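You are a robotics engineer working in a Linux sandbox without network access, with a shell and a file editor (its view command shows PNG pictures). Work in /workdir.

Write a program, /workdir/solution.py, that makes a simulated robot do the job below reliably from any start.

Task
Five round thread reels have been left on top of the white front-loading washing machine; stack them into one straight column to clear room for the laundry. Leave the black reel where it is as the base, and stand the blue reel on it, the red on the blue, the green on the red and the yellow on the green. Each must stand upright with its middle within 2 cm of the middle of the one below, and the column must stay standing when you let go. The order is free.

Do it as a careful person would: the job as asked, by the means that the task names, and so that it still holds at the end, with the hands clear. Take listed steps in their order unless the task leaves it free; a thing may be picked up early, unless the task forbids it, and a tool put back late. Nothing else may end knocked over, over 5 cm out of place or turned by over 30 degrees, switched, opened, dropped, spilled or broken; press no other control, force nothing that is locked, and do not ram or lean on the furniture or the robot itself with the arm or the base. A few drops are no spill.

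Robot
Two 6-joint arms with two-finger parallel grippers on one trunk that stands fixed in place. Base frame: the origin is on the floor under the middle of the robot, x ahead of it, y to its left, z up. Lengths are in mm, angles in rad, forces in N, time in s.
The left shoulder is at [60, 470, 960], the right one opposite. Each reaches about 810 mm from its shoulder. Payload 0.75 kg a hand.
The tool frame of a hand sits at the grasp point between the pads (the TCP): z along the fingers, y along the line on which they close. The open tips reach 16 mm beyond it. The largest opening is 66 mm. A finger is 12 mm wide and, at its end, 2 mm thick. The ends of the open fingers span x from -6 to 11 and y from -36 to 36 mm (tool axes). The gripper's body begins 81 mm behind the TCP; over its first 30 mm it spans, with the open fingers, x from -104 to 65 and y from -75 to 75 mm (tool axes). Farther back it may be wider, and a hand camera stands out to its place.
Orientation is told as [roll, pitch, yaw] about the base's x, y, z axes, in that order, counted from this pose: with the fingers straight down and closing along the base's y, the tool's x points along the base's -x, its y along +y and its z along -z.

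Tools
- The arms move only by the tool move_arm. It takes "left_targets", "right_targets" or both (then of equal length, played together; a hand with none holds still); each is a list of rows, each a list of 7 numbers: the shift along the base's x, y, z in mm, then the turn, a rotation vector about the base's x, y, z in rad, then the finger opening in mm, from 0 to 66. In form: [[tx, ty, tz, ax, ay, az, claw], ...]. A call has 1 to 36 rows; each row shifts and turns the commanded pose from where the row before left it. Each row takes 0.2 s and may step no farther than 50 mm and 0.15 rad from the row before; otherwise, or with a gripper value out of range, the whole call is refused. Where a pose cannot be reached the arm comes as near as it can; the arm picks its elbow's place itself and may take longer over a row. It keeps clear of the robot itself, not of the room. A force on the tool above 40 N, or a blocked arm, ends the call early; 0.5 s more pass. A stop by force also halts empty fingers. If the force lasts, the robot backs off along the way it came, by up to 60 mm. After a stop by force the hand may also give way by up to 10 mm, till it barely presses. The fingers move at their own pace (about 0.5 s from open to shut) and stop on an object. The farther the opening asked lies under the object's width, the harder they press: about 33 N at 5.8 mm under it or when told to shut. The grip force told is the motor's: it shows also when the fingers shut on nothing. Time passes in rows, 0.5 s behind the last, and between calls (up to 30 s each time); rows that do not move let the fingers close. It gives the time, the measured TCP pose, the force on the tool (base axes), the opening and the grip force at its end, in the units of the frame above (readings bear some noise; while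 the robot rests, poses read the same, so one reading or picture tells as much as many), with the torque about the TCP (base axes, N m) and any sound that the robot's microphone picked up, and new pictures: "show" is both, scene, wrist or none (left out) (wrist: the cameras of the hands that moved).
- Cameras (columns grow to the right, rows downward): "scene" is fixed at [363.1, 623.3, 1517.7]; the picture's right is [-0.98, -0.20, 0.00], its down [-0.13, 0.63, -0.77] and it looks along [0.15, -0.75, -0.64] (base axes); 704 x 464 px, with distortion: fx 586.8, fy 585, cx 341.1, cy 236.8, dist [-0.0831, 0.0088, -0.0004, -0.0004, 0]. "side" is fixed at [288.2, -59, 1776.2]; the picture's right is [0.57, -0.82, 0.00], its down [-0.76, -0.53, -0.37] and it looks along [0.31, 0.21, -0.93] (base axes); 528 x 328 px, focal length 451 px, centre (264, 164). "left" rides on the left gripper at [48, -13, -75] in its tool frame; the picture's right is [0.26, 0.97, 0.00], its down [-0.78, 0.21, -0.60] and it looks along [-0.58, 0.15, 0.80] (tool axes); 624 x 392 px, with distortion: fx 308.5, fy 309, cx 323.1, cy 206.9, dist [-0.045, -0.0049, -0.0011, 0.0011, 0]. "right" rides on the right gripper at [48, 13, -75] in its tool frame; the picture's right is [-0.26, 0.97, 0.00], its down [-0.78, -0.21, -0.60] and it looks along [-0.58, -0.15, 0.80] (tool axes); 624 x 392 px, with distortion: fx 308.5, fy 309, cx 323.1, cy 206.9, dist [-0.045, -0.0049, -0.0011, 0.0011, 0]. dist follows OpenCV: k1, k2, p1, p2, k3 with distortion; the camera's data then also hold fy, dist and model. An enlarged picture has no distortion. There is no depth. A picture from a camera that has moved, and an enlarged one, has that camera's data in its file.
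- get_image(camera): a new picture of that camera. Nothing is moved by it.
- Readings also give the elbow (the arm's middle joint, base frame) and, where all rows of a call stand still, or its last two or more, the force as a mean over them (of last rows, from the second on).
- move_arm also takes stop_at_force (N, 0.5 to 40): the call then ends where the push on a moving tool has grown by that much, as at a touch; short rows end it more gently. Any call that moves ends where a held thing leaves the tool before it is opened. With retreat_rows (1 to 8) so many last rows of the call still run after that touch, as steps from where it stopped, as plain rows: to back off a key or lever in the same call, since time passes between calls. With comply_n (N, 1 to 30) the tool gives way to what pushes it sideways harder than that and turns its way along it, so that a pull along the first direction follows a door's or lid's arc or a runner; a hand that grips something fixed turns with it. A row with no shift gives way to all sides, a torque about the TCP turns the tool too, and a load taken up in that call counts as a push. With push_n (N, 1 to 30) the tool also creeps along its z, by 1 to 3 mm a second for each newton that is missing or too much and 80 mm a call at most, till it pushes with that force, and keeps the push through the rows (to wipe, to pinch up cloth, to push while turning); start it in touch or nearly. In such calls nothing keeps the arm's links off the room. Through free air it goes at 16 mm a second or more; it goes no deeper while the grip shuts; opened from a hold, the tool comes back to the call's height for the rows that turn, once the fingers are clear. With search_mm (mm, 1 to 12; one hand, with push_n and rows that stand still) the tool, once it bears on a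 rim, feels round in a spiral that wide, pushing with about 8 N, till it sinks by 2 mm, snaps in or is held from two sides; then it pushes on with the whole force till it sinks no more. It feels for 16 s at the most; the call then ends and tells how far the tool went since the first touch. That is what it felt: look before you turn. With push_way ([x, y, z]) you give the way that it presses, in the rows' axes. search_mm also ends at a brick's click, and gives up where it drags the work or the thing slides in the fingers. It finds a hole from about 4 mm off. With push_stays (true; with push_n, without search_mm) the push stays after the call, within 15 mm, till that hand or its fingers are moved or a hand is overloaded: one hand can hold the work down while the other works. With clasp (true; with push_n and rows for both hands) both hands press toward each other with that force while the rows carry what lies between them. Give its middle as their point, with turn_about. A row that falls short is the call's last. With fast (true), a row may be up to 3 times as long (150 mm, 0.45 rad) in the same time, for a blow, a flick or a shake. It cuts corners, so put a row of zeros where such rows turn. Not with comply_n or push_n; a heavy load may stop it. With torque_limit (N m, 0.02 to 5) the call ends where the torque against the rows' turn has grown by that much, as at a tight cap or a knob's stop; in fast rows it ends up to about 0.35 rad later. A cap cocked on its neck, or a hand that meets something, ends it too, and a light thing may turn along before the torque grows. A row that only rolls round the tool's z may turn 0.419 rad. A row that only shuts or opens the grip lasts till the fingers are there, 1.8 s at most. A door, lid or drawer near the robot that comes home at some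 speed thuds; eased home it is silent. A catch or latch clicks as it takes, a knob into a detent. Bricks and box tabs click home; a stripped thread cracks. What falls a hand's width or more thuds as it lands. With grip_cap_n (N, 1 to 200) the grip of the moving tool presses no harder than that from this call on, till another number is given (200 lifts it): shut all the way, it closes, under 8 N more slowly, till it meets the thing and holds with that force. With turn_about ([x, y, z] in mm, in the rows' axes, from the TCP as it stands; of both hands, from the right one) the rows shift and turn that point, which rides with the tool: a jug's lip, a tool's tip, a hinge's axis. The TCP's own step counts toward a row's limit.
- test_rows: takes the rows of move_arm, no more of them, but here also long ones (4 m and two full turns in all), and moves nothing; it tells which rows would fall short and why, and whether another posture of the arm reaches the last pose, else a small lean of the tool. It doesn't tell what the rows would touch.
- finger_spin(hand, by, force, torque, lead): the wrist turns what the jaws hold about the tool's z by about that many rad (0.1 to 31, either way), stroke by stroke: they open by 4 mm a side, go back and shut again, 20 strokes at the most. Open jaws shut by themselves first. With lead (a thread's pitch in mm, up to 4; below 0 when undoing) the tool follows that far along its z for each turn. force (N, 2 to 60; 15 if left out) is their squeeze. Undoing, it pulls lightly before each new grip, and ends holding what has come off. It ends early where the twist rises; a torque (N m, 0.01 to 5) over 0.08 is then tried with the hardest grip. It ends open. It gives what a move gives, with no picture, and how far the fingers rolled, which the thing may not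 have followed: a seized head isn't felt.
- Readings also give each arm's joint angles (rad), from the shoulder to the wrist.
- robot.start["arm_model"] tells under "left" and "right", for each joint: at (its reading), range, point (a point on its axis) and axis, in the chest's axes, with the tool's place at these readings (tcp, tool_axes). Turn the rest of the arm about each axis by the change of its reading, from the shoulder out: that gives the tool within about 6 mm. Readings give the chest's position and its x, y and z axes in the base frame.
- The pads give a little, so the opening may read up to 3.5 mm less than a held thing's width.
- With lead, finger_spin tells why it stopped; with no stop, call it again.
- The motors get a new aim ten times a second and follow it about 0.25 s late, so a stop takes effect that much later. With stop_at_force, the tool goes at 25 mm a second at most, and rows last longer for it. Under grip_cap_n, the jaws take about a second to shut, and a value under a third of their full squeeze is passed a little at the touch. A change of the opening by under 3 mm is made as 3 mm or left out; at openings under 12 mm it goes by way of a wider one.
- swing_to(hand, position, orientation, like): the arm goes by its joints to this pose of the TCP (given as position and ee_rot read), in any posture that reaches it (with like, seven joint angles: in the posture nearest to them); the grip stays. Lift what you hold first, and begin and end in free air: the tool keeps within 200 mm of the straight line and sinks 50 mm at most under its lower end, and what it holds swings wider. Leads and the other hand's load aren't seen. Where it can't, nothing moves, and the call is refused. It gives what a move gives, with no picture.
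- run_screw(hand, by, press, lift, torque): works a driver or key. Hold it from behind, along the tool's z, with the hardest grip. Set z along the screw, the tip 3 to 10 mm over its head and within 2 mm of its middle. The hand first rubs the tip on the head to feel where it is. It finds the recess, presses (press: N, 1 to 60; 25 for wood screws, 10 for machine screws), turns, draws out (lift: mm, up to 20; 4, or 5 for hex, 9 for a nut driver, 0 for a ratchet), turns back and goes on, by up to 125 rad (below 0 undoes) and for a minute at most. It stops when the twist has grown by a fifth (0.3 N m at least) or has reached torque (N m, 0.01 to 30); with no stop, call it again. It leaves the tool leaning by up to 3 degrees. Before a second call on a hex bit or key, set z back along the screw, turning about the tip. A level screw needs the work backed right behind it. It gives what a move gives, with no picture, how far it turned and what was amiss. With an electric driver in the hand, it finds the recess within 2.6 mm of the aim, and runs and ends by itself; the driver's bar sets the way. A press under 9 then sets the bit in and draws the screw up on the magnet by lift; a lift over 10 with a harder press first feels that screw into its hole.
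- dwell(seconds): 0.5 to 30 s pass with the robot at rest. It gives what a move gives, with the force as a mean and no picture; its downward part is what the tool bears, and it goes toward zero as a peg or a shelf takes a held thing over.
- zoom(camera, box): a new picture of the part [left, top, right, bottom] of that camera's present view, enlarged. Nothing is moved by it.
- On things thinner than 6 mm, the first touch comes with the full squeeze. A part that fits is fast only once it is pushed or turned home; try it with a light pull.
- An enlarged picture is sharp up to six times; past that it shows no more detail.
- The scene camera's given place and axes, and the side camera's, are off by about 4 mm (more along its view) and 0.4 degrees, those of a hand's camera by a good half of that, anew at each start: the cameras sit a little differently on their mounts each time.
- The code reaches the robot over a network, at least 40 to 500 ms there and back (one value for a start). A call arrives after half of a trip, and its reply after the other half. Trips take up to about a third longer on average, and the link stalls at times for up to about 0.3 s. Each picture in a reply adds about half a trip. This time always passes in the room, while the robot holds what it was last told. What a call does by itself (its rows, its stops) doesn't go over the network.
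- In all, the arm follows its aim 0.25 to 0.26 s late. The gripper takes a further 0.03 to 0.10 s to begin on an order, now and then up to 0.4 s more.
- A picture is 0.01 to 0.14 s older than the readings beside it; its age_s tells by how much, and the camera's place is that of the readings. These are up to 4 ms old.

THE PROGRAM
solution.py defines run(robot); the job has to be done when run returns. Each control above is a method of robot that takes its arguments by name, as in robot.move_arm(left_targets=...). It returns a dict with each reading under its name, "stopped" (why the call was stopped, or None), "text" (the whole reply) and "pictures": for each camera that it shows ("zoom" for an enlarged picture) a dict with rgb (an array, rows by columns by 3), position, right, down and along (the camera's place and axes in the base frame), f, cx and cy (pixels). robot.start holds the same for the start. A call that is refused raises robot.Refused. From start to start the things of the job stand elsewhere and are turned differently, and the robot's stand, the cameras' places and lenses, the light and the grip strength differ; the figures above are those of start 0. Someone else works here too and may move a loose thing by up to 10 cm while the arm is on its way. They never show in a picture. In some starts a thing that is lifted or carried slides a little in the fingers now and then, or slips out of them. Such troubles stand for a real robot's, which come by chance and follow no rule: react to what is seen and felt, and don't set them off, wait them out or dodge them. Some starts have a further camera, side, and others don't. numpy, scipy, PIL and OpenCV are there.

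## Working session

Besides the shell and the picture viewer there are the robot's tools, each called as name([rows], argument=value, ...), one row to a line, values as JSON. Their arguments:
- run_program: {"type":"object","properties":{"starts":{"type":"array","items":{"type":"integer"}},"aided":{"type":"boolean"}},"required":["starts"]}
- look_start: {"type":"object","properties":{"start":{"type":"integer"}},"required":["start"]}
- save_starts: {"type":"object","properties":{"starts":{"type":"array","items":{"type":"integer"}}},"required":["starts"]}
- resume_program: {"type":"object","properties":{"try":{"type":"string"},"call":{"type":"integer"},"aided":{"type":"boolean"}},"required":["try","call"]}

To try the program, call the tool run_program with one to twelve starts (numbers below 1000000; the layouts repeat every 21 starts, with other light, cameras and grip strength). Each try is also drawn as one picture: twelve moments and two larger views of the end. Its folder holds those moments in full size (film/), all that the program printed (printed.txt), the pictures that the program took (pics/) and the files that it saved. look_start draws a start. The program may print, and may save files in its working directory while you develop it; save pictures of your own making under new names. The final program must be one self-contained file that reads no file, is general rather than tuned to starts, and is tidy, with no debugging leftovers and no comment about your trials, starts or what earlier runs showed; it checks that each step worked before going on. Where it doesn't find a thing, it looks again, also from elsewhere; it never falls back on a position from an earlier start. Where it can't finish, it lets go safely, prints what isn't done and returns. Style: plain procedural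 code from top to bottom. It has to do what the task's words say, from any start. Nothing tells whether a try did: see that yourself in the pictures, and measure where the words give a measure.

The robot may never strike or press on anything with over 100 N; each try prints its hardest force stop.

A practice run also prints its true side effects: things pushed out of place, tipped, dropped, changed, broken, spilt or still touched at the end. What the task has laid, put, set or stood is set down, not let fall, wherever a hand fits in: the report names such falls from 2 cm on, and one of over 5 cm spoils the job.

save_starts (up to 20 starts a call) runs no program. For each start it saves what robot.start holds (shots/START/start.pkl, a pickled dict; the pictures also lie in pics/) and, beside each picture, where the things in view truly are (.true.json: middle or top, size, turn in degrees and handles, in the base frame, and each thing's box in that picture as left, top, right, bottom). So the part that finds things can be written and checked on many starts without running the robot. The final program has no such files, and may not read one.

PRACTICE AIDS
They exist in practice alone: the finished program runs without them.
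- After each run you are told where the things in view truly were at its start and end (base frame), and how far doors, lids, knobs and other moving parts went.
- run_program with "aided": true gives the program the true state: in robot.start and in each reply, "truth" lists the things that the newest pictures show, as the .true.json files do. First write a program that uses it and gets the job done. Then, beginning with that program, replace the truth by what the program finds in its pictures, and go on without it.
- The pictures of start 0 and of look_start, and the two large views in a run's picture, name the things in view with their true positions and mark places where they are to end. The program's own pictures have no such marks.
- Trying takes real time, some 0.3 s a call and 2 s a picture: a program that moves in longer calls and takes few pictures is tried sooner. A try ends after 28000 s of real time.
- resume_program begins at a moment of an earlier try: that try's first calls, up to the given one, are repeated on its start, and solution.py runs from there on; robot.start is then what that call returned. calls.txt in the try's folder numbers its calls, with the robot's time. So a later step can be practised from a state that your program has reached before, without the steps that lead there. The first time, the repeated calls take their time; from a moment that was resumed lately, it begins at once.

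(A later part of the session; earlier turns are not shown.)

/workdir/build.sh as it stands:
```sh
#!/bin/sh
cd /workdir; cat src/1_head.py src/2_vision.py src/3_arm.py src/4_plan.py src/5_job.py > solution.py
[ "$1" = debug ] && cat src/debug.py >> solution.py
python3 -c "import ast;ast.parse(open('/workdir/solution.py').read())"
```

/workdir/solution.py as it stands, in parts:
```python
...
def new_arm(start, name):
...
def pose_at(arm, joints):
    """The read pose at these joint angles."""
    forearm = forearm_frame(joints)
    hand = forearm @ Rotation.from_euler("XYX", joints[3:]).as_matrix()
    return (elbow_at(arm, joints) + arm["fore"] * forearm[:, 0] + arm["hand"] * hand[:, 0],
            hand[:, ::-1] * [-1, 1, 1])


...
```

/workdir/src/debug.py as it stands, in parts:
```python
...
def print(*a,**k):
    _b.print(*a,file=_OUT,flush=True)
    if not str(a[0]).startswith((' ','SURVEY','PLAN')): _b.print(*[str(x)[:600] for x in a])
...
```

View /workdir/runs/007_start0/film.png

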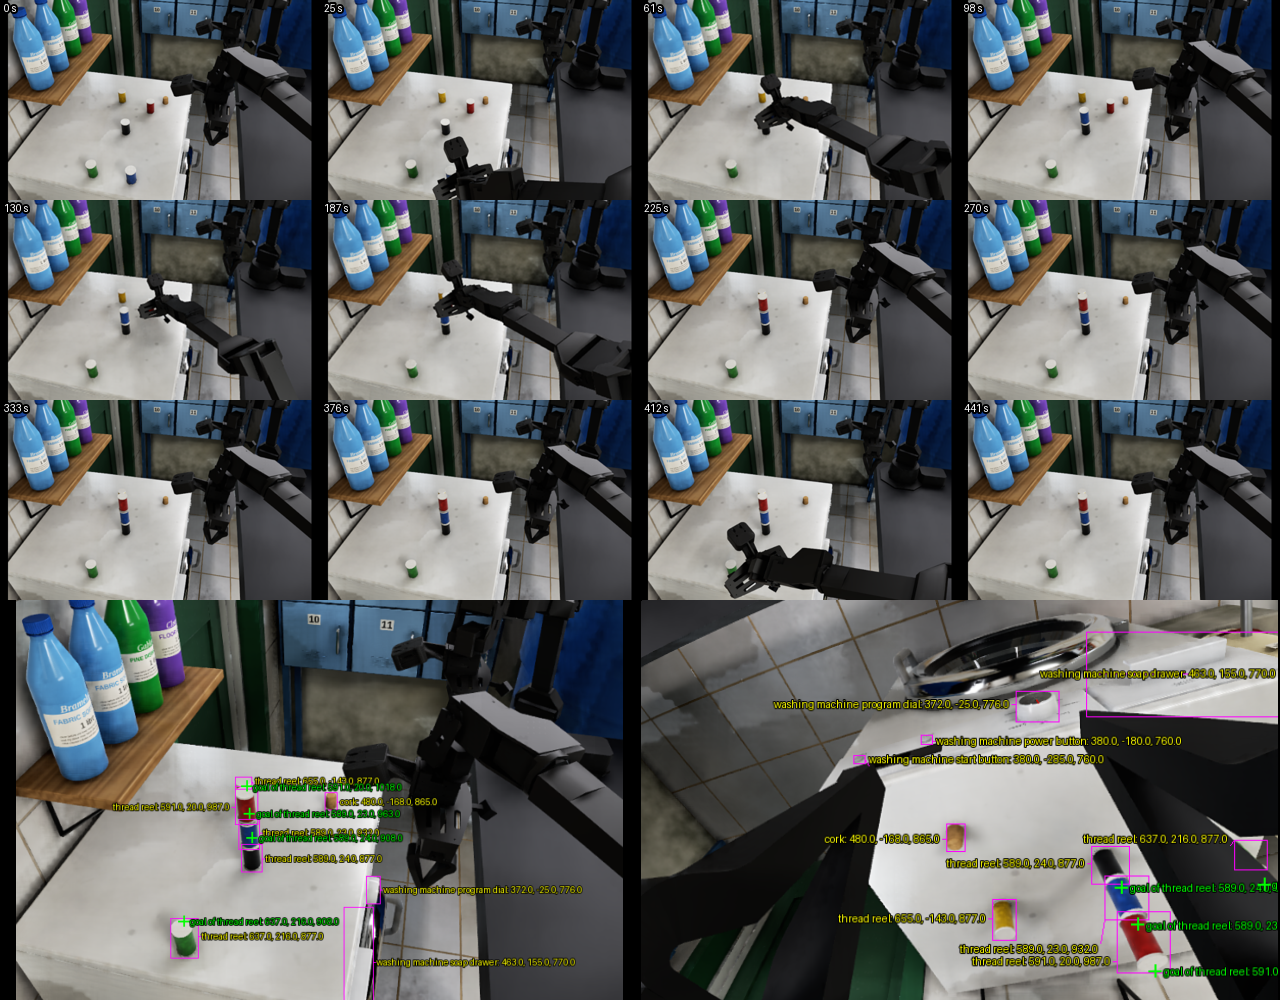

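```bash
cd /workdir
grep '^      move' runs/007_start0/log.txt | head -48 | cut -c7-200; python3 - <<'E'
import numpy as np
np.set_printoptions(suppress=True,precision=3,linewidth=220)
L=np.load('/workdir/runs/007_start0/log.npy')
cmd,me,bef,q,F=L[:,3:9],L[:,9:15],L[:,15:21],L[:,21:28],L[:,28:31]
print('mine vs reading');
for i in range(0,45,4): print(me[i], q[i], ((cmd-me)[i]*1e3).round())
E
```

```text
move l 1 by [140.8 124.3 -94.2] err [-2.1  2.  -0.1] [-0.7  0.8 -0.4] lead [-15.  -0.  -1.  21. -27. -21.] band [ 7. 40. 14.  7.] q [ 1.9 -0.8  0.6  1.2] F 13 t 16.7
move l 1 by [13.3 -7.1 -2.6] err [-1.   0.  -5.7] [ 0.5  0.7 -0.1] lead [-12.   6.  -3.  11. -26. -17.] band [ 7. 34. 15.  8.] q [ 1.9 -0.8  0.7  1.2] F 14 t 18.7
move l 1 by [ 1.  -0.   5.7] err [-0.2 -0.8  0.6] [-0.3  0.1  0. ] lead [-12.   6.  -2.  17. -28. -17.] band [ 7. 34. 15.  8.] q [ 1.9 -0.8  0.7  1.2] F 7 t 20.0
move l 1 by [ 37.7 -42.3 -49.7] err [-1.8 -0.4 -1.8] [ 0.3  0.4 -0.2] lead [-10.   7.  -3.   4. -31.  -7.] band [ 7. 34. 15.  8.] q [ 1.8 -1.1  0.5  1.4] F 13 t 23.9
move l 1 by [ 19.5 -19.2 -26.6] err [ 0.8  0.7 -1.1] [0.2 0.5 0.1] lead [-12.  11.   3. -19. -35.  18.] band [ 7. 34. 15.  8.] q [ 1.7 -1.2  0.5  1.5] F 15 t 26.9
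move l 1 by [-0.8 -0.7  1.1] err [-0.1 -0.7 -0.4] [-0.1 -0.3 -0.1] lead [-10.  12.   1.  -1. -30.  -1.] band [ 7. 34. 13.  8.] q [ 1.7 -1.2  0.4  1.5] F 18 t 28.2
move l 1 by [ 11.5 -12.3 -16.9] err [-1.3  1.4 -0.5] [ 0.2  0.2 -0.1] lead [-12.  10.  -2. -12. -33.   5.] band [ 7. 36. 15.  8.] q [ 1.7 -1.3  0.4  1.5] F 15 t 30.4
move l 1 by [ 1.3 -1.4  0.5] err [ 0.5 -1.4 -0.5] [ 0.1 -0.3  0.2] lead [ -7.  12.  -2.  -0. -23.  -4.] band [ 7. 36. 15.  8.] q [ 1.7 -1.3  0.4  1.6] F 11 t 31.8
move l 1 by [-0.5  1.4  0.5] err [1.3 1.1 1.8] [ 0.  -0.2  0.2] lead [ -9.  10.  -2.  -6. -22.   2.] band [ 6. 34. 15.  9.] q [ 1.7 -1.3  0.4  1.5] F 13 t 33.1
move l 1 by [-1.3 -1.1 -1.8] err [-1.5  0.1 -0.7] [-0.4 -0.1 -0.1] lead [-10.   9.  -8.  26. -25. -30.] band [ 6. 34. 10.  9.] q [ 1.7 -1.3  0.4  1.6] F 6 t 34.4
move l 2 by [-27.6  34.   83.5] err [ 3.8 -0.8  2.6] [-0.2 -0.2 -0. ] lead [-12.  15.   7.  22. -30. -24.] band [ 6. 34. 10.  9.] q [ 1.7 -1.   0.6  1.3] F 16 t 41.8
move l 1 by [  18.2 -158.1   27.8] err [-2.1 -3.  -2.3] [-0.7 -0.3 -0.6] lead [ -8.  15.  -7.  30.  -5. -30.] band [ 6. 34. 10.  9.] q [ 1.4 -0.2  0.4  0.1] F 18 t 46.0
move l 1 by [ 3.1 10.1 -3.2] err [-1.3 -0.9 -0.6] [-0.3 -0.2 -0.2] lead [ -7.  13. -16.  30.   6. -30.] band [ 7. 34. 10. 10.] q [ 1.4 -0.2  0.4  0.2] F 13 t 48.2
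move l 1 by [ 52.4 -41.5 -26.8] err [-0.7 -1.3  2.9] [-0.2 -0.2 -0.1] lead [ -6.   9. -14.  30.   6. -30.] band [ 5. 34. 10. 10.] q [ 1.  -0.1  0.5  0.1] F 6 t 55.6
move l 1 by [ 0.7  1.3 -2.9] err [ 0.5  0.4 -1.2] [-0.3  0.4 -0.3] lead [-10.  12. -13.  30.   6. -30.] band [ 5. 34. 10. 10.] q [ 1.  -0.2  0.5  0.1] F 4 t 56.9
move l 1 by [-0.5 -0.4  1.2] err [-0.2 -1.5 -0.7] [-0.4  0.1 -0.5] lead [-12.  15. -13.  30.  10. -30.] band [ 5. 34. 10. 10.] q [ 1.  -0.2  0.5  0.1] F 13 t 58.8
move l 1 by [0.2 1.5 0.7] err [-2.1 -2.  -2. ] [-0.   0.3 -0.3] lead [ -8.  17. -14.  30.   9. -30.] band [ 5. 34. 10. 10.] q [ 1.  -0.2  0.5  0.1] F 9 t 60.7
move l 1 by [ 18.  -14.7 -14.2] err [-2.2  0.1 -1.3] [0.1 0.4 0.2] lead [ -6.  15. -19.  26.   5. -20.] band [ 5. 36. 14. 10.] q [ 0.9 -0.1  0.6  0.1] F 18 t 66.5
move l 1 by [ 2.2 -0.1  1.3] err [ 0.  -1.8  3.3] [-0.3 -0.4 -0.3] lead [ -5.  13. -14.  30.   7. -26.] band [ 5. 36. 14. 10.] q [ 0.9 -0.1  0.6  0.1] F 6 t 68.4
move l 1 by [-0.   1.8 -3.3] err [ 0.1  2.3 -3.6] [ 0.4  0.5 -0.1] lead [ -9.  16. -16.  30.   3. -30.] band [ 5. 36. 13.  6.] q [ 0.9 -0.1  0.6  0.1] F 13 t 69.7
move l 1 by [-0.1 -2.3  3.6] err [-0.7 -1.6 -1.8] [ 0.  -0.1 -0.3] lead [ -7.  19. -16.  30.   7. -30.] band [ 5. 36. 13.  5.] q [ 0.9 -0.1  0.6  0.1] F 11 t 71.0
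move l 1 by [ 9.6 -6.5 -7.4] err [-1.5  0.7  0.3] [0.2 0.5 0.1] lead [ -6.  17. -17.  28.  -4. -25.] band [ 5. 37. 13.  5.] q [ 0.8 -0.1  0.6  0.1] F 26 t 74.6
move l 1 by [ 1.5 -0.7 -0.3] err [ 0.9 -1.6  4.1] [-0.6 -0.7 -0.3] lead [ -6.  14. -17.  30.   7. -30.] band [ 5. 37. 13.  5.] q [ 0.8 -0.1  0.6  0.1] F 8 t 76.5
move l 1 by [-0.9  1.6 -4.1] err [-0.5 -0.9  0.8] [-0.1  0.  -0.3] lead [ -6.  14. -17.  30.   6. -30.] band [ 5. 37. 13.  5.] q [ 0.8 -0.1  0.6  0.1] F 7 t 77.8
move l 1 by [ 0.5  0.9 -0.8] err [-0.4 -0.6  0.2] [-0.1  0.1 -0.4] lead [ -6.  14. -16.  30.   5. -30.] band [ 5. 37. 13.  5.] q [ 0.8 -0.1  0.6  0.1] F 17 t 79.2
move l 1 by [ 0.   0.  -2.4] err [-1.3  0.1 -3.3] [ 0.2  0.2 -0.1] lead [ -6.  15. -23.  30.   8. -30.] band [ 5. 37. 13.  5.] q [ 0.8 -0.1  0.6  0.1] F 23 t 81.3
move l 1 by [-10.7   9.1  55. ] err [ 1.8  0.5 -2.6] [0.1 0.3 0.1] lead [ -9.  21. -23.  30.   0. -30.] band [ 5. 43. 13.  5.] q [ 0.8 -0.1  0.7  0.1] F 16 t 88.0
move l 1 by [-276.4  132.7   91.1] err [ 4.7  0.1 15.6] [-1.2 -3.3  1. ] lead [-2.  1.  2. -1.  5. -5.] band [ 5. 43. 13.  5.] q [ 1.2  0.   1.6 -0.9] F 16 t 97.6
move l 1 by [ 157.3 -187.9 -116.1] err [ -3.6   0.8 -12.1] [ 0.5  1.5 -0.5] lead [ -5.  11. -11.  30.   4. -30.] band [ 5. 43. 13.  5.] q [ 1.1 -0.2  0.6  0.1] F 8 t 109.9
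move l 1 by [ 8.  -1.6 12.8] err [ 0.7  2.2 -2.9] [0.4 0.4 0.5] lead [ -7.  14. -13.  23.  -2. -19.] band [ 5. 43. 13.  5.] q [ 1.  -0.1  0.7  0.1] F 8 t 112.7
move l 1 by [-0.7 -2.2  2.9] err [ 1.1 -1.5  4.5] [-0.8 -0.6 -0.4] lead [ -9.  11. -13.  30.  10. -30.] band [ 5. 41. 13.  5.] q [ 1.  -0.1  0.7  0.1] F 20 t 114.0
move l 1 by [-1.1  1.5 -4.5] err [-1.2 -0.2 -0.9] [ 0.   0.1 -0. ] lead [ -7.  10. -13.  30.  11. -29.] band [ 5. 41. 13.  6.] q [ 1.  -0.1  0.7  0.1] F 7 t 115.4
move l 1 by [ 35.3 -40.5 -53.8] err [-1.8  0.5 -2.1] [0.4 0.6 0. ] lead [ -6.  10. -13.  30.  -0. -26.] band [ 5. 41. 13.  6.] q [ 0.9 -0.2  0.5  0.1] F 7 t 122.2
move l 1 by [ 21.6 -23.6 -23.4] err [-1.3  0.5 -3.2] [ 0.1  0.1 -0.2] lead [ -6.  10. -23.  30.   6. -30.] band [ 5. 41. 13.  6.] q [ 0.7 -0.2  0.5  0.1] F 8 t 129.7
move l 1 by [ 1.3 -0.5  3.2] err [-0.7 -0.6  1. ] [-0.1  0.2 -0.4] lead [ -6.  10. -20.  30.   1. -30.] band [ 5. 41. 13.  5.] q [ 0.7 -0.2  0.5  0.1] F 23 t 131.6
move l 1 by [ 12.1 -15.2 -16.9] err [-0.2  2.6 -6.8] [0.5 0.4 0.3] lead [ -7.  12. -33.  24.   4. -23.] band [ 5. 41. 13.  5.] q [ 0.5 -0.1  0.6  0.1] F 31 t 138.0
move l 1 by [ 0.2 -2.6  6.8] err [ 1.  -2.7  7.1] [-0.7 -0.4 -0.3] lead [ -7.  14. -13.  30.  -0. -30.] band [ 5. 41. 13.  5.] q [ 0.4 -0.1  0.6  0.1] F 12 t 139.3
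move l 1 by [-1.   2.7 -7.1] err [-1.8  0.4 -5.5] [-0.1  0.5  0. ] lead [ -7.  13. -28.  30.  11. -30.] band [ 5. 41. 10.  5.] q [ 0.5 -0.1  0.5  0.1] F 26 t 141.2
move l 1 by [ 1.8 -0.4  5.5] err [-1.1  0.4 -3.6] [-0.1  0.4 -0.1] lead [ -7.  13. -37.  30.  20. -30.] band [ 5. 41. 17.  5.] q [ 0.5 -0.1  0.6  0.1] F 19 t 143.1
move l 1 by [-0.5 -0.1  3.6] err [-0.8 -0.2 -2. ] [ 0.3  0.3 -0.2] lead [ -7.  19. -29.  30.  12. -30.] band [ 5. 41. 17. 10.] q [ 0.5 -0.1  0.6  0.1] F 28 t 145.5
move l 1 by [0.8 0.2 2. ] err [-1.1 -0.5  1.2] [-0.2  0.2  0. ] lead [ -7.  15. -33.  30.  12. -29.] band [ 5. 41. 17. 10.] q [ 0.5 -0.1  0.5  0.1] F 19 t 147.4
move l 1 by [ 1.1  0.5 -1.2] err [-0.4 -1.5  3.3] [-0.4 -0.1 -0.2] lead [ -6.  12. -31.  30.  14. -30.] band [ 5. 41. 16. 10.] q [ 0.5 -0.1  0.5  0.1] F 13 t 149.3
move l 1 by [ 0.4  1.5 -3.3] err [-1.6  0.6 -2.5] [ 0.1  0.4 -0.3] lead [ -7.   9. -40.  30.  16. -30.] band [ 5. 41. 10. 10.] q [ 0.5 -0.2  0.5  0.1] F 12 t 150.6
move l 2 by [-31.1  36.7  80.1] err [ 2.8 -1.6  2.3] [-0.3  0.1  0.1] lead [ -9.  16. -16.  30.   6. -27.] band [ 5. 46. 10. 10.] q [ 0.8 -0.2  0.5  0.1] F 20 t 166.5
move l 1 by [  8.7 152.6  68.6] err [ 0.6 -2.4  9.6] [-0.7 -0.4 -0.9] lead [-13.  11.   1.  30.  -4. -30.] band [ 5. 46. 10. 10.] q [ 1.3 -0.1  0.4  0.1] F 21 t 174.6
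move l 1 by [ 4.   3.5 -9.3] err [-2.1 -2.7 -7.1] [ 0.4  0.5 -0.8] lead [-10.  18.  -3.  30.  -3. -30.] band [ 5. 41. 10. 10.] q [ 1.3 -0.2  0.4  0.1] F 12 t 176.8
move l 1 by [2.1 2.7 7.1] err [-3.  -1.7  0.9] [-0.1  0.4 -1. ] lead [-11.  15.  -4.  30. -12. -30.] band [ 5. 39. 10. 10.] q [ 1.3 -0.2  0.5  0.2] F 7 t 178.1
move l 1 by [ 3.   1.7 -0.9] err [-0.1 -2.   0.1] [-0.3 -0.  -0.5] lead [-11.  17.  -4.  30. -11. -30.] band [ 5. 37. 10.  8.] q [ 1.3 -0.2  0.4  0.1] F 7 t 179.6
mine vs reading
[-0.213  1.438  1.912 -0.774  0.627  1.163] [ 0.213 -0.063  0.     2.108  0.771  0.627 -1.161] [-12.  20.   6.  21. -30. -21.]
[-0.321  1.04   1.717 -1.167  0.453  1.459] [ 0.323  0.333  0.     1.915  1.164  0.452 -1.456] [-15.  -6.  -4. -19. -39.  18.]
[-0.342  0.973  1.676 -1.259  0.421  1.544] [ 0.342  0.401  0.     1.873  1.262  0.421 -1.548] [ -6.  27.  -0.  -6. -18.   2.]
[-0.279  1.227  1.743 -0.973  0.557  1.255] [ 0.279  0.147  0.     1.941  0.972  0.557 -1.255] [ -9.  32.  12.  22. -25. -24.]
[-0.65   0.761  1.008 -0.17   0.539  0.115] [ 0.651  0.614  0.     1.203  0.168  0.539 -0.113] [ -8.  -5.  -8.  53.   4. -51.]
[-0.661  0.656  0.859 -0.144  0.58   0.083] [ 0.661  0.719  0.     1.056  0.145  0.579 -0.086] [ -5.  -5. -14.  31.   3. -26.]
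[-0.663  0.599  0.787 -0.132  0.585  0.074] [ 0.663  0.777  0.     0.983  0.131  0.586 -0.073] [ -6.  -5. -17.  36.   5. -34.]
[-0.661  0.592  0.797 -0.154  0.589  0.094] [ 0.661  0.784  0.     0.991  0.152  0.59  -0.093] [ -6.  -4. -16.  44.   5. -42.]
[-0.838  0.819  1.065 -0.171  0.625  0.112] [ 0.838  0.557  0.     1.258  0.171  0.628 -0.113] [ -5. -10. -11.  32.   1. -32.]
[-0.841  0.605  0.892 -0.18   0.454  0.124] [ 0.841  0.77   0.     1.089  0.182  0.454 -0.127] [ -6. -10. -13.  30.  -3. -26.]
[-0.845  0.308  0.448 -0.147  0.564  0.086] [ 0.845  1.066  0.     0.646  0.148  0.564 -0.087] [-10.  34. -19.  35.   2. -32.]
[-0.848  0.324  0.493 -0.141  0.545  0.076] [ 0.848  1.051  0.     0.688  0.14   0.546 -0.077] [ -6.  15. -24.  34.   7. -29.]
```

```bash
cd /workdir && ./build.sh && cat > /tmp/l.py <<'E'
import sys,pickle,numpy as np
sys.path.insert(0,'/workdir')
import solution as S
from scipy.spatial.transform import Rotation as Ro
np.set_printoptions(suppress=True,precision=1,linewidth=220)
st=pickle.load(open('/workdir/shots/0/start.pkl','rb'))
arm=S.new_arm(st,'left')
L=np.load('/workdir/runs/007_start0/log.npy')
print('home',arm['joints']*1e3)
for r in L[::2][:60]:
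    cmd,me=r[3:9],r[9:15]
    pc,Rc=S.pose_at(arm,cmd); pm,Rm=S.pose_at(arm,me)
    w=Ro.from_matrix(Rc@Rm.T).as_rotvec()*1e3
    dw=(pc-arm['hand']*Rc[:,2])-(pm-arm['hand']*Rm[:,2])
    print(me.round(1),'dq',((cmd-me)*1e3).round(),'w',w.round(),'wtool',(Rm.T@w).round(),'dp',pc-pm,'dwrist',dw)
E
python3 /tmp/l.py
```

```text
home [-869.8 1281.1 1218.7   -0.4 1646.7 -867.8]
[-0.2  1.4  1.9 -0.8  0.6  1.2] dq [-12.  20.   6.  21. -30. -21.] w [ 10. -30.  13.] wtool [-30. -12.  10.] dp [1.  0.1 6. ] dwrist [-4.8 -2.6  4.4]
[-0.2  1.4  1.9 -0.8  0.7  1.2] dq [ -9.  23. -10.  17. -24. -17.] w [  5. -44.  12.] wtool [-33. -26.  18.] dp [ 4.5 -0.5 13.3] dwrist [-3.2 -2.3 10.1]
[-0.3  1.   1.7 -1.2  0.5  1.5] dq [-15.  -6.  -4. -19. -39.  18.] w [ 11. -25.  12.] wtool [-26.  -9.  11.] dp [ 4.1 -3.4 -0.3] dwrist [-0.8 -6.  -1.3]
[-0.3  1.   1.7 -1.3  0.4  1.5] dq [-16.  -8.  -9. -12. -37.   5.] w [ 11. -20.  15.] wtool [-26.  -6.   6.] dp [ 4.4 -3.8 -0.5] dwrist [-0.  -6.7 -1.1]
[-0.3  1.   1.7 -1.3  0.4  1.5] dq [ -6.  27.  -0.  -6. -18.   2.] w [ -4. -34.  10.] wtool [-21. -26.  10.] dp [ 3.3 -1.2 14.4] dwrist [-2.4 -1.6 10.8]
[-0.3  1.   1.7 -1.3  0.4  1.6] dq [-12.  -9.  -6.  12. -20. -21.] w [10.  2.  9.] wtool [-11.   8.  -3.] dp [ 0.7 -2.8 -3.5] dwrist [-0.1 -5.  -2.2]
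[-0.3  1.2  1.7 -1.   0.6  1.3] dq [ -9.  32.  12.  22. -25. -24.] w [  8. -27.  15.] wtool [-28. -13.   9.] dp [-1.6  1.2  9.8] dwrist [-7.  -1.3  8.2]
[-0.6  1.   1.4 -0.2  0.4  0.2] dq [ -4.  -4. -20.  43.  11. -43.] w [ 6. -7.  9.] wtool [-13.  -3.   0.] dp [ 3.  -1.2  4.2] dwrist [ 1.1 -3.   4. ]
[-0.6  0.8  1.  -0.2  0.5  0.1] dq [ -8.  -5.  -8.  53.   4. -51.] w [15. -6. 14.] wtool [-21.   4.   0.] dp [ 0.9 -0.3 -1. ] dwrist [-1.3 -3.9 -0.1]
[-0.7  0.8  1.  -0.2  0.5  0.1] dq [ -8.  17.  -9.  39.   4. -35.] w [ -3. -23.   7.] wtool [-12. -20.   5.] dp [-0.2 -2.  13.9] dwrist [-4.  -2.3 11.2]
[-0.7  0.7  0.9 -0.1  0.6  0.1] dq [ -5.  -5. -14.  31.   3. -26.] w [  6. -11.   7.] wtool [-13.  -6.   4.] dp [ 1.9 -1.3  2.3] dwrist [-0.4 -2.9  1.7]
[-0.7  0.7  0.9 -0.1  0.6  0.1] dq [ -9.  37. -22.  34.   5. -36.] w [-27. -46.   9.] wtool [ -9. -53.   2.] dp [ 1.2 -4.2 34.1] dwrist [-6.  -1.4 26.6]
[-0.7  0.6  0.8 -0.1  0.6  0.1] dq [ -6.  -5. -17.  36.   5. -34.] w [  5. -10.  11.] wtool [-15.  -5.   1.] dp [ 1.6 -1.6  2.9] dwrist [-0.9 -3.4  2.4]
[-0.7  0.6  0.8 -0.1  0.6  0.1] dq [ -7.  14.  -9.  44.   2. -45.] w [ -3. -21.  16.] wtool [-18. -19.  -2.] dp [ 1.1 -1.1 13. ] dwrist [-3.4 -2.4 10.6]
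[-0.7  0.6  0.8 -0.2  0.6  0.1] dq [ -6.  -4. -16.  44.   5. -42.] w [  8. -12.  14.] wtool [-19.  -5.   0.] dp [ 2.  -1.1  3.1] dwrist [-1.1 -3.6  2.6]
[-0.7  0.7  0.8 -0.1  0.7  0.1] dq [ -9.  24. -12.  32.   0. -31.] w [-13. -33.  10.] wtool [-13. -34.   3.] dp [-0.4 -2.1 21. ] dwrist [-5.9 -1.4 16.4]
[-0.8  0.8  1.1 -0.2  0.6  0.1] dq [ -5. -10. -11.  32.   1. -32.] w [ 9. -6. 11.] wtool [-15.   2.  -2.] dp [ 1.7 -1.3 -2.4] dwrist [-0.3 -3.5 -1.8]
[-0.8  0.8  1.  -0.1  0.7  0.1] dq [-11.  31. -19.  34.   7. -32.] w [-22. -36.   6.] wtool [-12. -40.   7.] dp [-1.3 -3.1 26.5] dwrist [-7.1 -0.3 21.2]
[-0.8  0.6  0.9 -0.2  0.5  0.1] dq [ -6. -10. -13.  30.  -3. -26.] w [  3. -10.   3.] wtool [-9. -4.  5.] dp [ 0.7 -2.8 -1.2] dwrist [-1.1 -3.6 -1.7]
[-0.8  0.4  0.7 -0.2  0.5  0.1] dq [ -7.  10. -20.  48.   1. -47.] w [-12. -25.  13.] wtool [-16. -26.   2.] dp [ 2.2 -3.5 15. ] dwrist [-2.6 -3.1 11.4]
[-0.8  0.3  0.4 -0.1  0.6  0.1] dq [-10.  34. -19.  35.   2. -32.] w [-30. -39.   6.] wtool [ -9. -49.   7.] dp [ 0.3 -5.8 33. ] dwrist [-5.3 -2.6 25.5]
[-0.8  0.3  0.5 -0.1  0.6  0.1] dq [ -8.  13. -40.  42.  20. -38.] w [-15. -30.   8.] wtool [-13. -31.   7.] dp [ 2.  -5.1 23.9] dwrist [-2.8 -3.9 19.4]
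[-0.8  0.3  0.5 -0.1  0.5  0.1] dq [ -6.  15. -24.  34.   7. -29.] w [-15. -28.   7.] wtool [-11. -30.   6.] dp [ 1.9 -3.8 20.3] dwrist [-2.5 -2.5 15.8]
[-0.8  0.3  0.5 -0.2  0.5  0.1] dq [ -5. -11. -35.  46.  21. -46.] w [ 7. -8. 15.] wtool [-18.  -1.  -2.] dp [ 2.3 -1.2  3.7] dwrist [-0.5 -3.5  3.9]
[-0.8  0.3  0.5 -0.1  0.5  0.1] dq [ -6. -10. -37.  40.  20. -38.] w [  4. -10.  10.] wtool [-14.  -4.   1.] dp [ 1.7 -2.4  5.2] dwrist [-0.9 -3.9  4.8]
[-0.7  1.1  1.3 -0.1  0.4  0.1] dq [-10.  34.   6.  70.  -9. -71.] w [-11. -35.  18.] wtool [-21. -35.   0.] dp [-2.4  1.8 18.3] dwrist [-8.5  1.  13. ]
[-0.7  1.1  1.3 -0.2  0.5  0.2] dq [ -9.  34.  -9.  68.  -7. -70.] w [-19. -43.  21.] wtool [-22. -47.  -1.] dp [ 0.3  0.9 24.6] dwrist [-7.3  0.9 17.6]
[-0.7  0.8  1.  -0.1  0.5  0.1] dq [-10.  -3. -16.  48.  -6. -44.] w [  1. -21.  11.] wtool [-16. -16.   4.] dp [ 1.7 -3.5  5.3] dwrist [-2.1 -4.9  3. ]
[-0.7  0.8  1.  -0.1  0.6  0.1] dq [-11.  16.  -1.  34.  -6. -40.] w [-10. -19.  10.] wtool [-10. -21.  -3.] dp [-2.2 -2.5 11.5] dwrist [-5.6 -2.4  8.4]
[-0.7  0.7  0.8 -0.1  0.6  0. ] dq [ -9.  -3. -15.  36.   1. -30.] w [  5. -15.   7.] wtool [-13. -10.   6.] dp [ 0.4 -3.   4.2] dwrist [-2.2 -4.4  2.9]
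[-0.7  0.7  0.8 -0.1  0.6  0.1] dq [ -8.  21.  -3.  41.   2. -39.] w [ -3. -22.  12.] wtool [-16. -20.   2.] dp [-1.2 -0.5 14.9] dwrist [-5.3 -1.5 12. ]
[-0.7  0.7  0.8 -0.1  0.6  0.1] dq [ -8.   1.  -3.  30.  -2. -24.] w [  6. -11.   5.] wtool [-11.  -5.   6.] dp [-0.7 -1.9  2. ] dwrist [-2.5 -3.2  1.4]
[-0.7  0.7  0.8 -0.1  0.6  0.1] dq [ -8.   0.  -4.  41.  -2. -39.] w [  6. -10.  12.] wtool [-16.  -5.   1.] dp [-0.1 -1.5  2.1] dwrist [-2.7 -3.5  1.5]
[-0.7  0.7  0.8 -0.1  0.7  0.1] dq [ -8.  47.  -7.  38.   3. -34.] w [-21. -45.  14.] wtool [-17. -49.   4.] dp [-3.3  2.  34. ] dwrist [-10.5   3.   26.7]
[-0.2  1.   1.4 -0.6  0.8  0.9] dq [ -8.   2.  18.  18. -36. -14.] w [ 16. -10.  16.] wtool [-25.   2.  -1.] dp [ 0.2  0.6 -4.9] dwrist [-2.9 -3.2 -4.1]
[-0.2  1.1  1.4 -0.7  0.7  0.9] dq [-14.   0.  -4.  22. -18. -20.] w [ 12. -13.   3.] wtool [-15.  -2.   9.] dp [ 1.4 -4.1  1.2] dwrist [-0.8 -6.1  1.2]
[-0.9  1.3  1.2  0.   1.6 -0.9] dq [-6. 20. -6.  1.  4. -9.] w [-16. -15.   2.] wtool [ 16. -15.  -3.] dp [-3.1  0.4  9.4] dwrist [-6.   3.5  9.3]
[-0.3  1.1  1.5 -0.5  0.5  0.7] dq [ -9.  35.  14.  39. -26. -37.] w [  7. -38.  16.] wtool [-29. -29.   8.] dp [-1.3  1.2 13.9] dwrist [-8.2 -1.6 10.3]
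[-0.9  1.3  1.2  0.   1.6 -0.9] dq [ -9.  21.  -9.   0.   9. -11.] w [-16. -13.   2.] wtool [ 16. -13.  -3.] dp [-4.4  0.  10.8] dwrist [-7.1  3.2 10.7]
[-0.3  1.1  1.5 -0.5  0.6  0.7] dq [-15.  34.   5.  36. -30. -42.] w [  1. -46.  16.] wtool [-28. -39.   8.] dp [ 0.4 -2.5 17.4] dwrist [-7.7 -4.3 12.4]
[-0.9  1.3  1.2  0.   1.6 -0.9] dq [ -8.  18.  -9.  -2.   7. -13.] w [-17. -11.   5.] wtool [ 17. -11.  -5.] dp [-3.9 -0.7  9.6] dwrist [-6.2  2.6  9.5]
[-0.3  1.1  1.5 -0.5  0.6  0.6] dq [-17.  38.  17.  39. -27. -40.] w [  6. -38.  11.] wtool [-25. -30.  11.] dp [-3.3 -2.4 14.4] dwrist [-9.8 -4.4 10.8]
[-0.9  1.3  1.2  0.   1.6 -0.9] dq [ -9.  17. -11.   2.   8. -16.] w [-14. -14.   7.] wtool [ 14. -14.  -8.] dp [-3.4 -0.4  9.8] dwrist [-6.2  2.4  9.6]
[-0.3  1.1  1.5 -0.5  0.6  0.6] dq [-18.  32.  15.  41. -33. -41.] w [  8. -39.  11.] wtool [-27. -29.  12.] dp [-2.1 -3.  12.3] dwrist [-8.7 -5.4  8.7]
[-0.9  1.3  1.2  0.   1.6 -0.9] dq [-13.  22.  -2.   4.   1. -19.] w [-16. -18.   6.] wtool [ 16. -18.  -6.] dp [-4.8 -0.8  9.2] dwrist [-8.4  2.3  9.1]
[-0.3  1.1  1.5 -0.5  0.5  0.7] dq [-13.  34.  10.  41. -27. -45.] w [  5. -38.  17.] wtool [-28. -31.   6.] dp [-1.  -0.6 14.5] dwrist [-7.9 -3.2 10.8]
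[-0.9  1.3  1.2  0.   1.6 -0.9] dq [-10.  22.  -4.   3.   3. -12.] w [-16. -16.   2.] wtool [ 16. -16.  -2.] dp [-4.2 -0.2  9.5] dwrist [-7.4  3.   9.3]
[-0.3  1.1  1.5 -0.5  0.5  0.6] dq [-17.  34.  15.  35. -29. -39.] w [  3. -37.  11.] wtool [-23. -30.   8.] dp [-2.7 -2.9 13.3] dwrist [-9.  -4.6  9.6]
[-0.9  1.3  1.2  0.   1.6 -0.9] dq [-7. 20. -3.  0.  3. -9.] w [-16. -12.   3.] wtool [ 16. -12.  -3.] dp [-3.5  0.2  8.4] dwrist [-6.   3.3  8.3]
[-0.3  1.1  1.5 -0.5  0.5  0.6] dq [-17.  31.  12.  37. -30. -43.] w [  3. -38.  14.] wtool [-25. -31.   7.] dp [-1.5 -2.8 13.3] dwrist [-8.2 -4.8  9.4]
[-0.9  1.3  1.2  0.   1.6 -0.9] dq [ -6.  17.  -1.   3.  -2. -10.] w [-15. -15.   4.] wtool [ 15. -15.  -5.] dp [-2.3 -0.1  7.1] dwrist [-5.3  2.8  7. ]
[-0.3  1.1  1.5 -0.5  0.6  0.6] dq [-16.  32.  -0.  43. -28. -40.] w [  7. -50.  10.] wtool [-29. -39.  17.] dp [ 1.4 -2.7 17.8] dwrist [-6.8 -4.8 12.9]
[-0.9  1.3  1.2  0.   1.6 -0.9] dq [ -8.  18.  -9.   5.   8. -12.] w [-12. -16.   5.] wtool [ 12. -16.  -5.] dp [-2.9  0.5  9.7] dwrist [-6.1  2.8  9.6]
[-0.3  1.1  1.5 -0.5  0.5  0.6] dq [-12.  31.  11.  37. -31. -36.] w [  7. -41.  15.] wtool [-29. -32.  10.] dp [-0.2 -0.3 13.4] dwrist [-7.4 -2.8  9.4]
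[-0.9  1.3  1.2  0.   1.6 -0.9] dq [-12.  16.  -8.   4.   7. -16.] w [-11. -14.   5.] wtool [ 11. -14.  -5.] dp [-4.1 -0.9  8.6] dwrist [-6.9  1.2  8.5]
```

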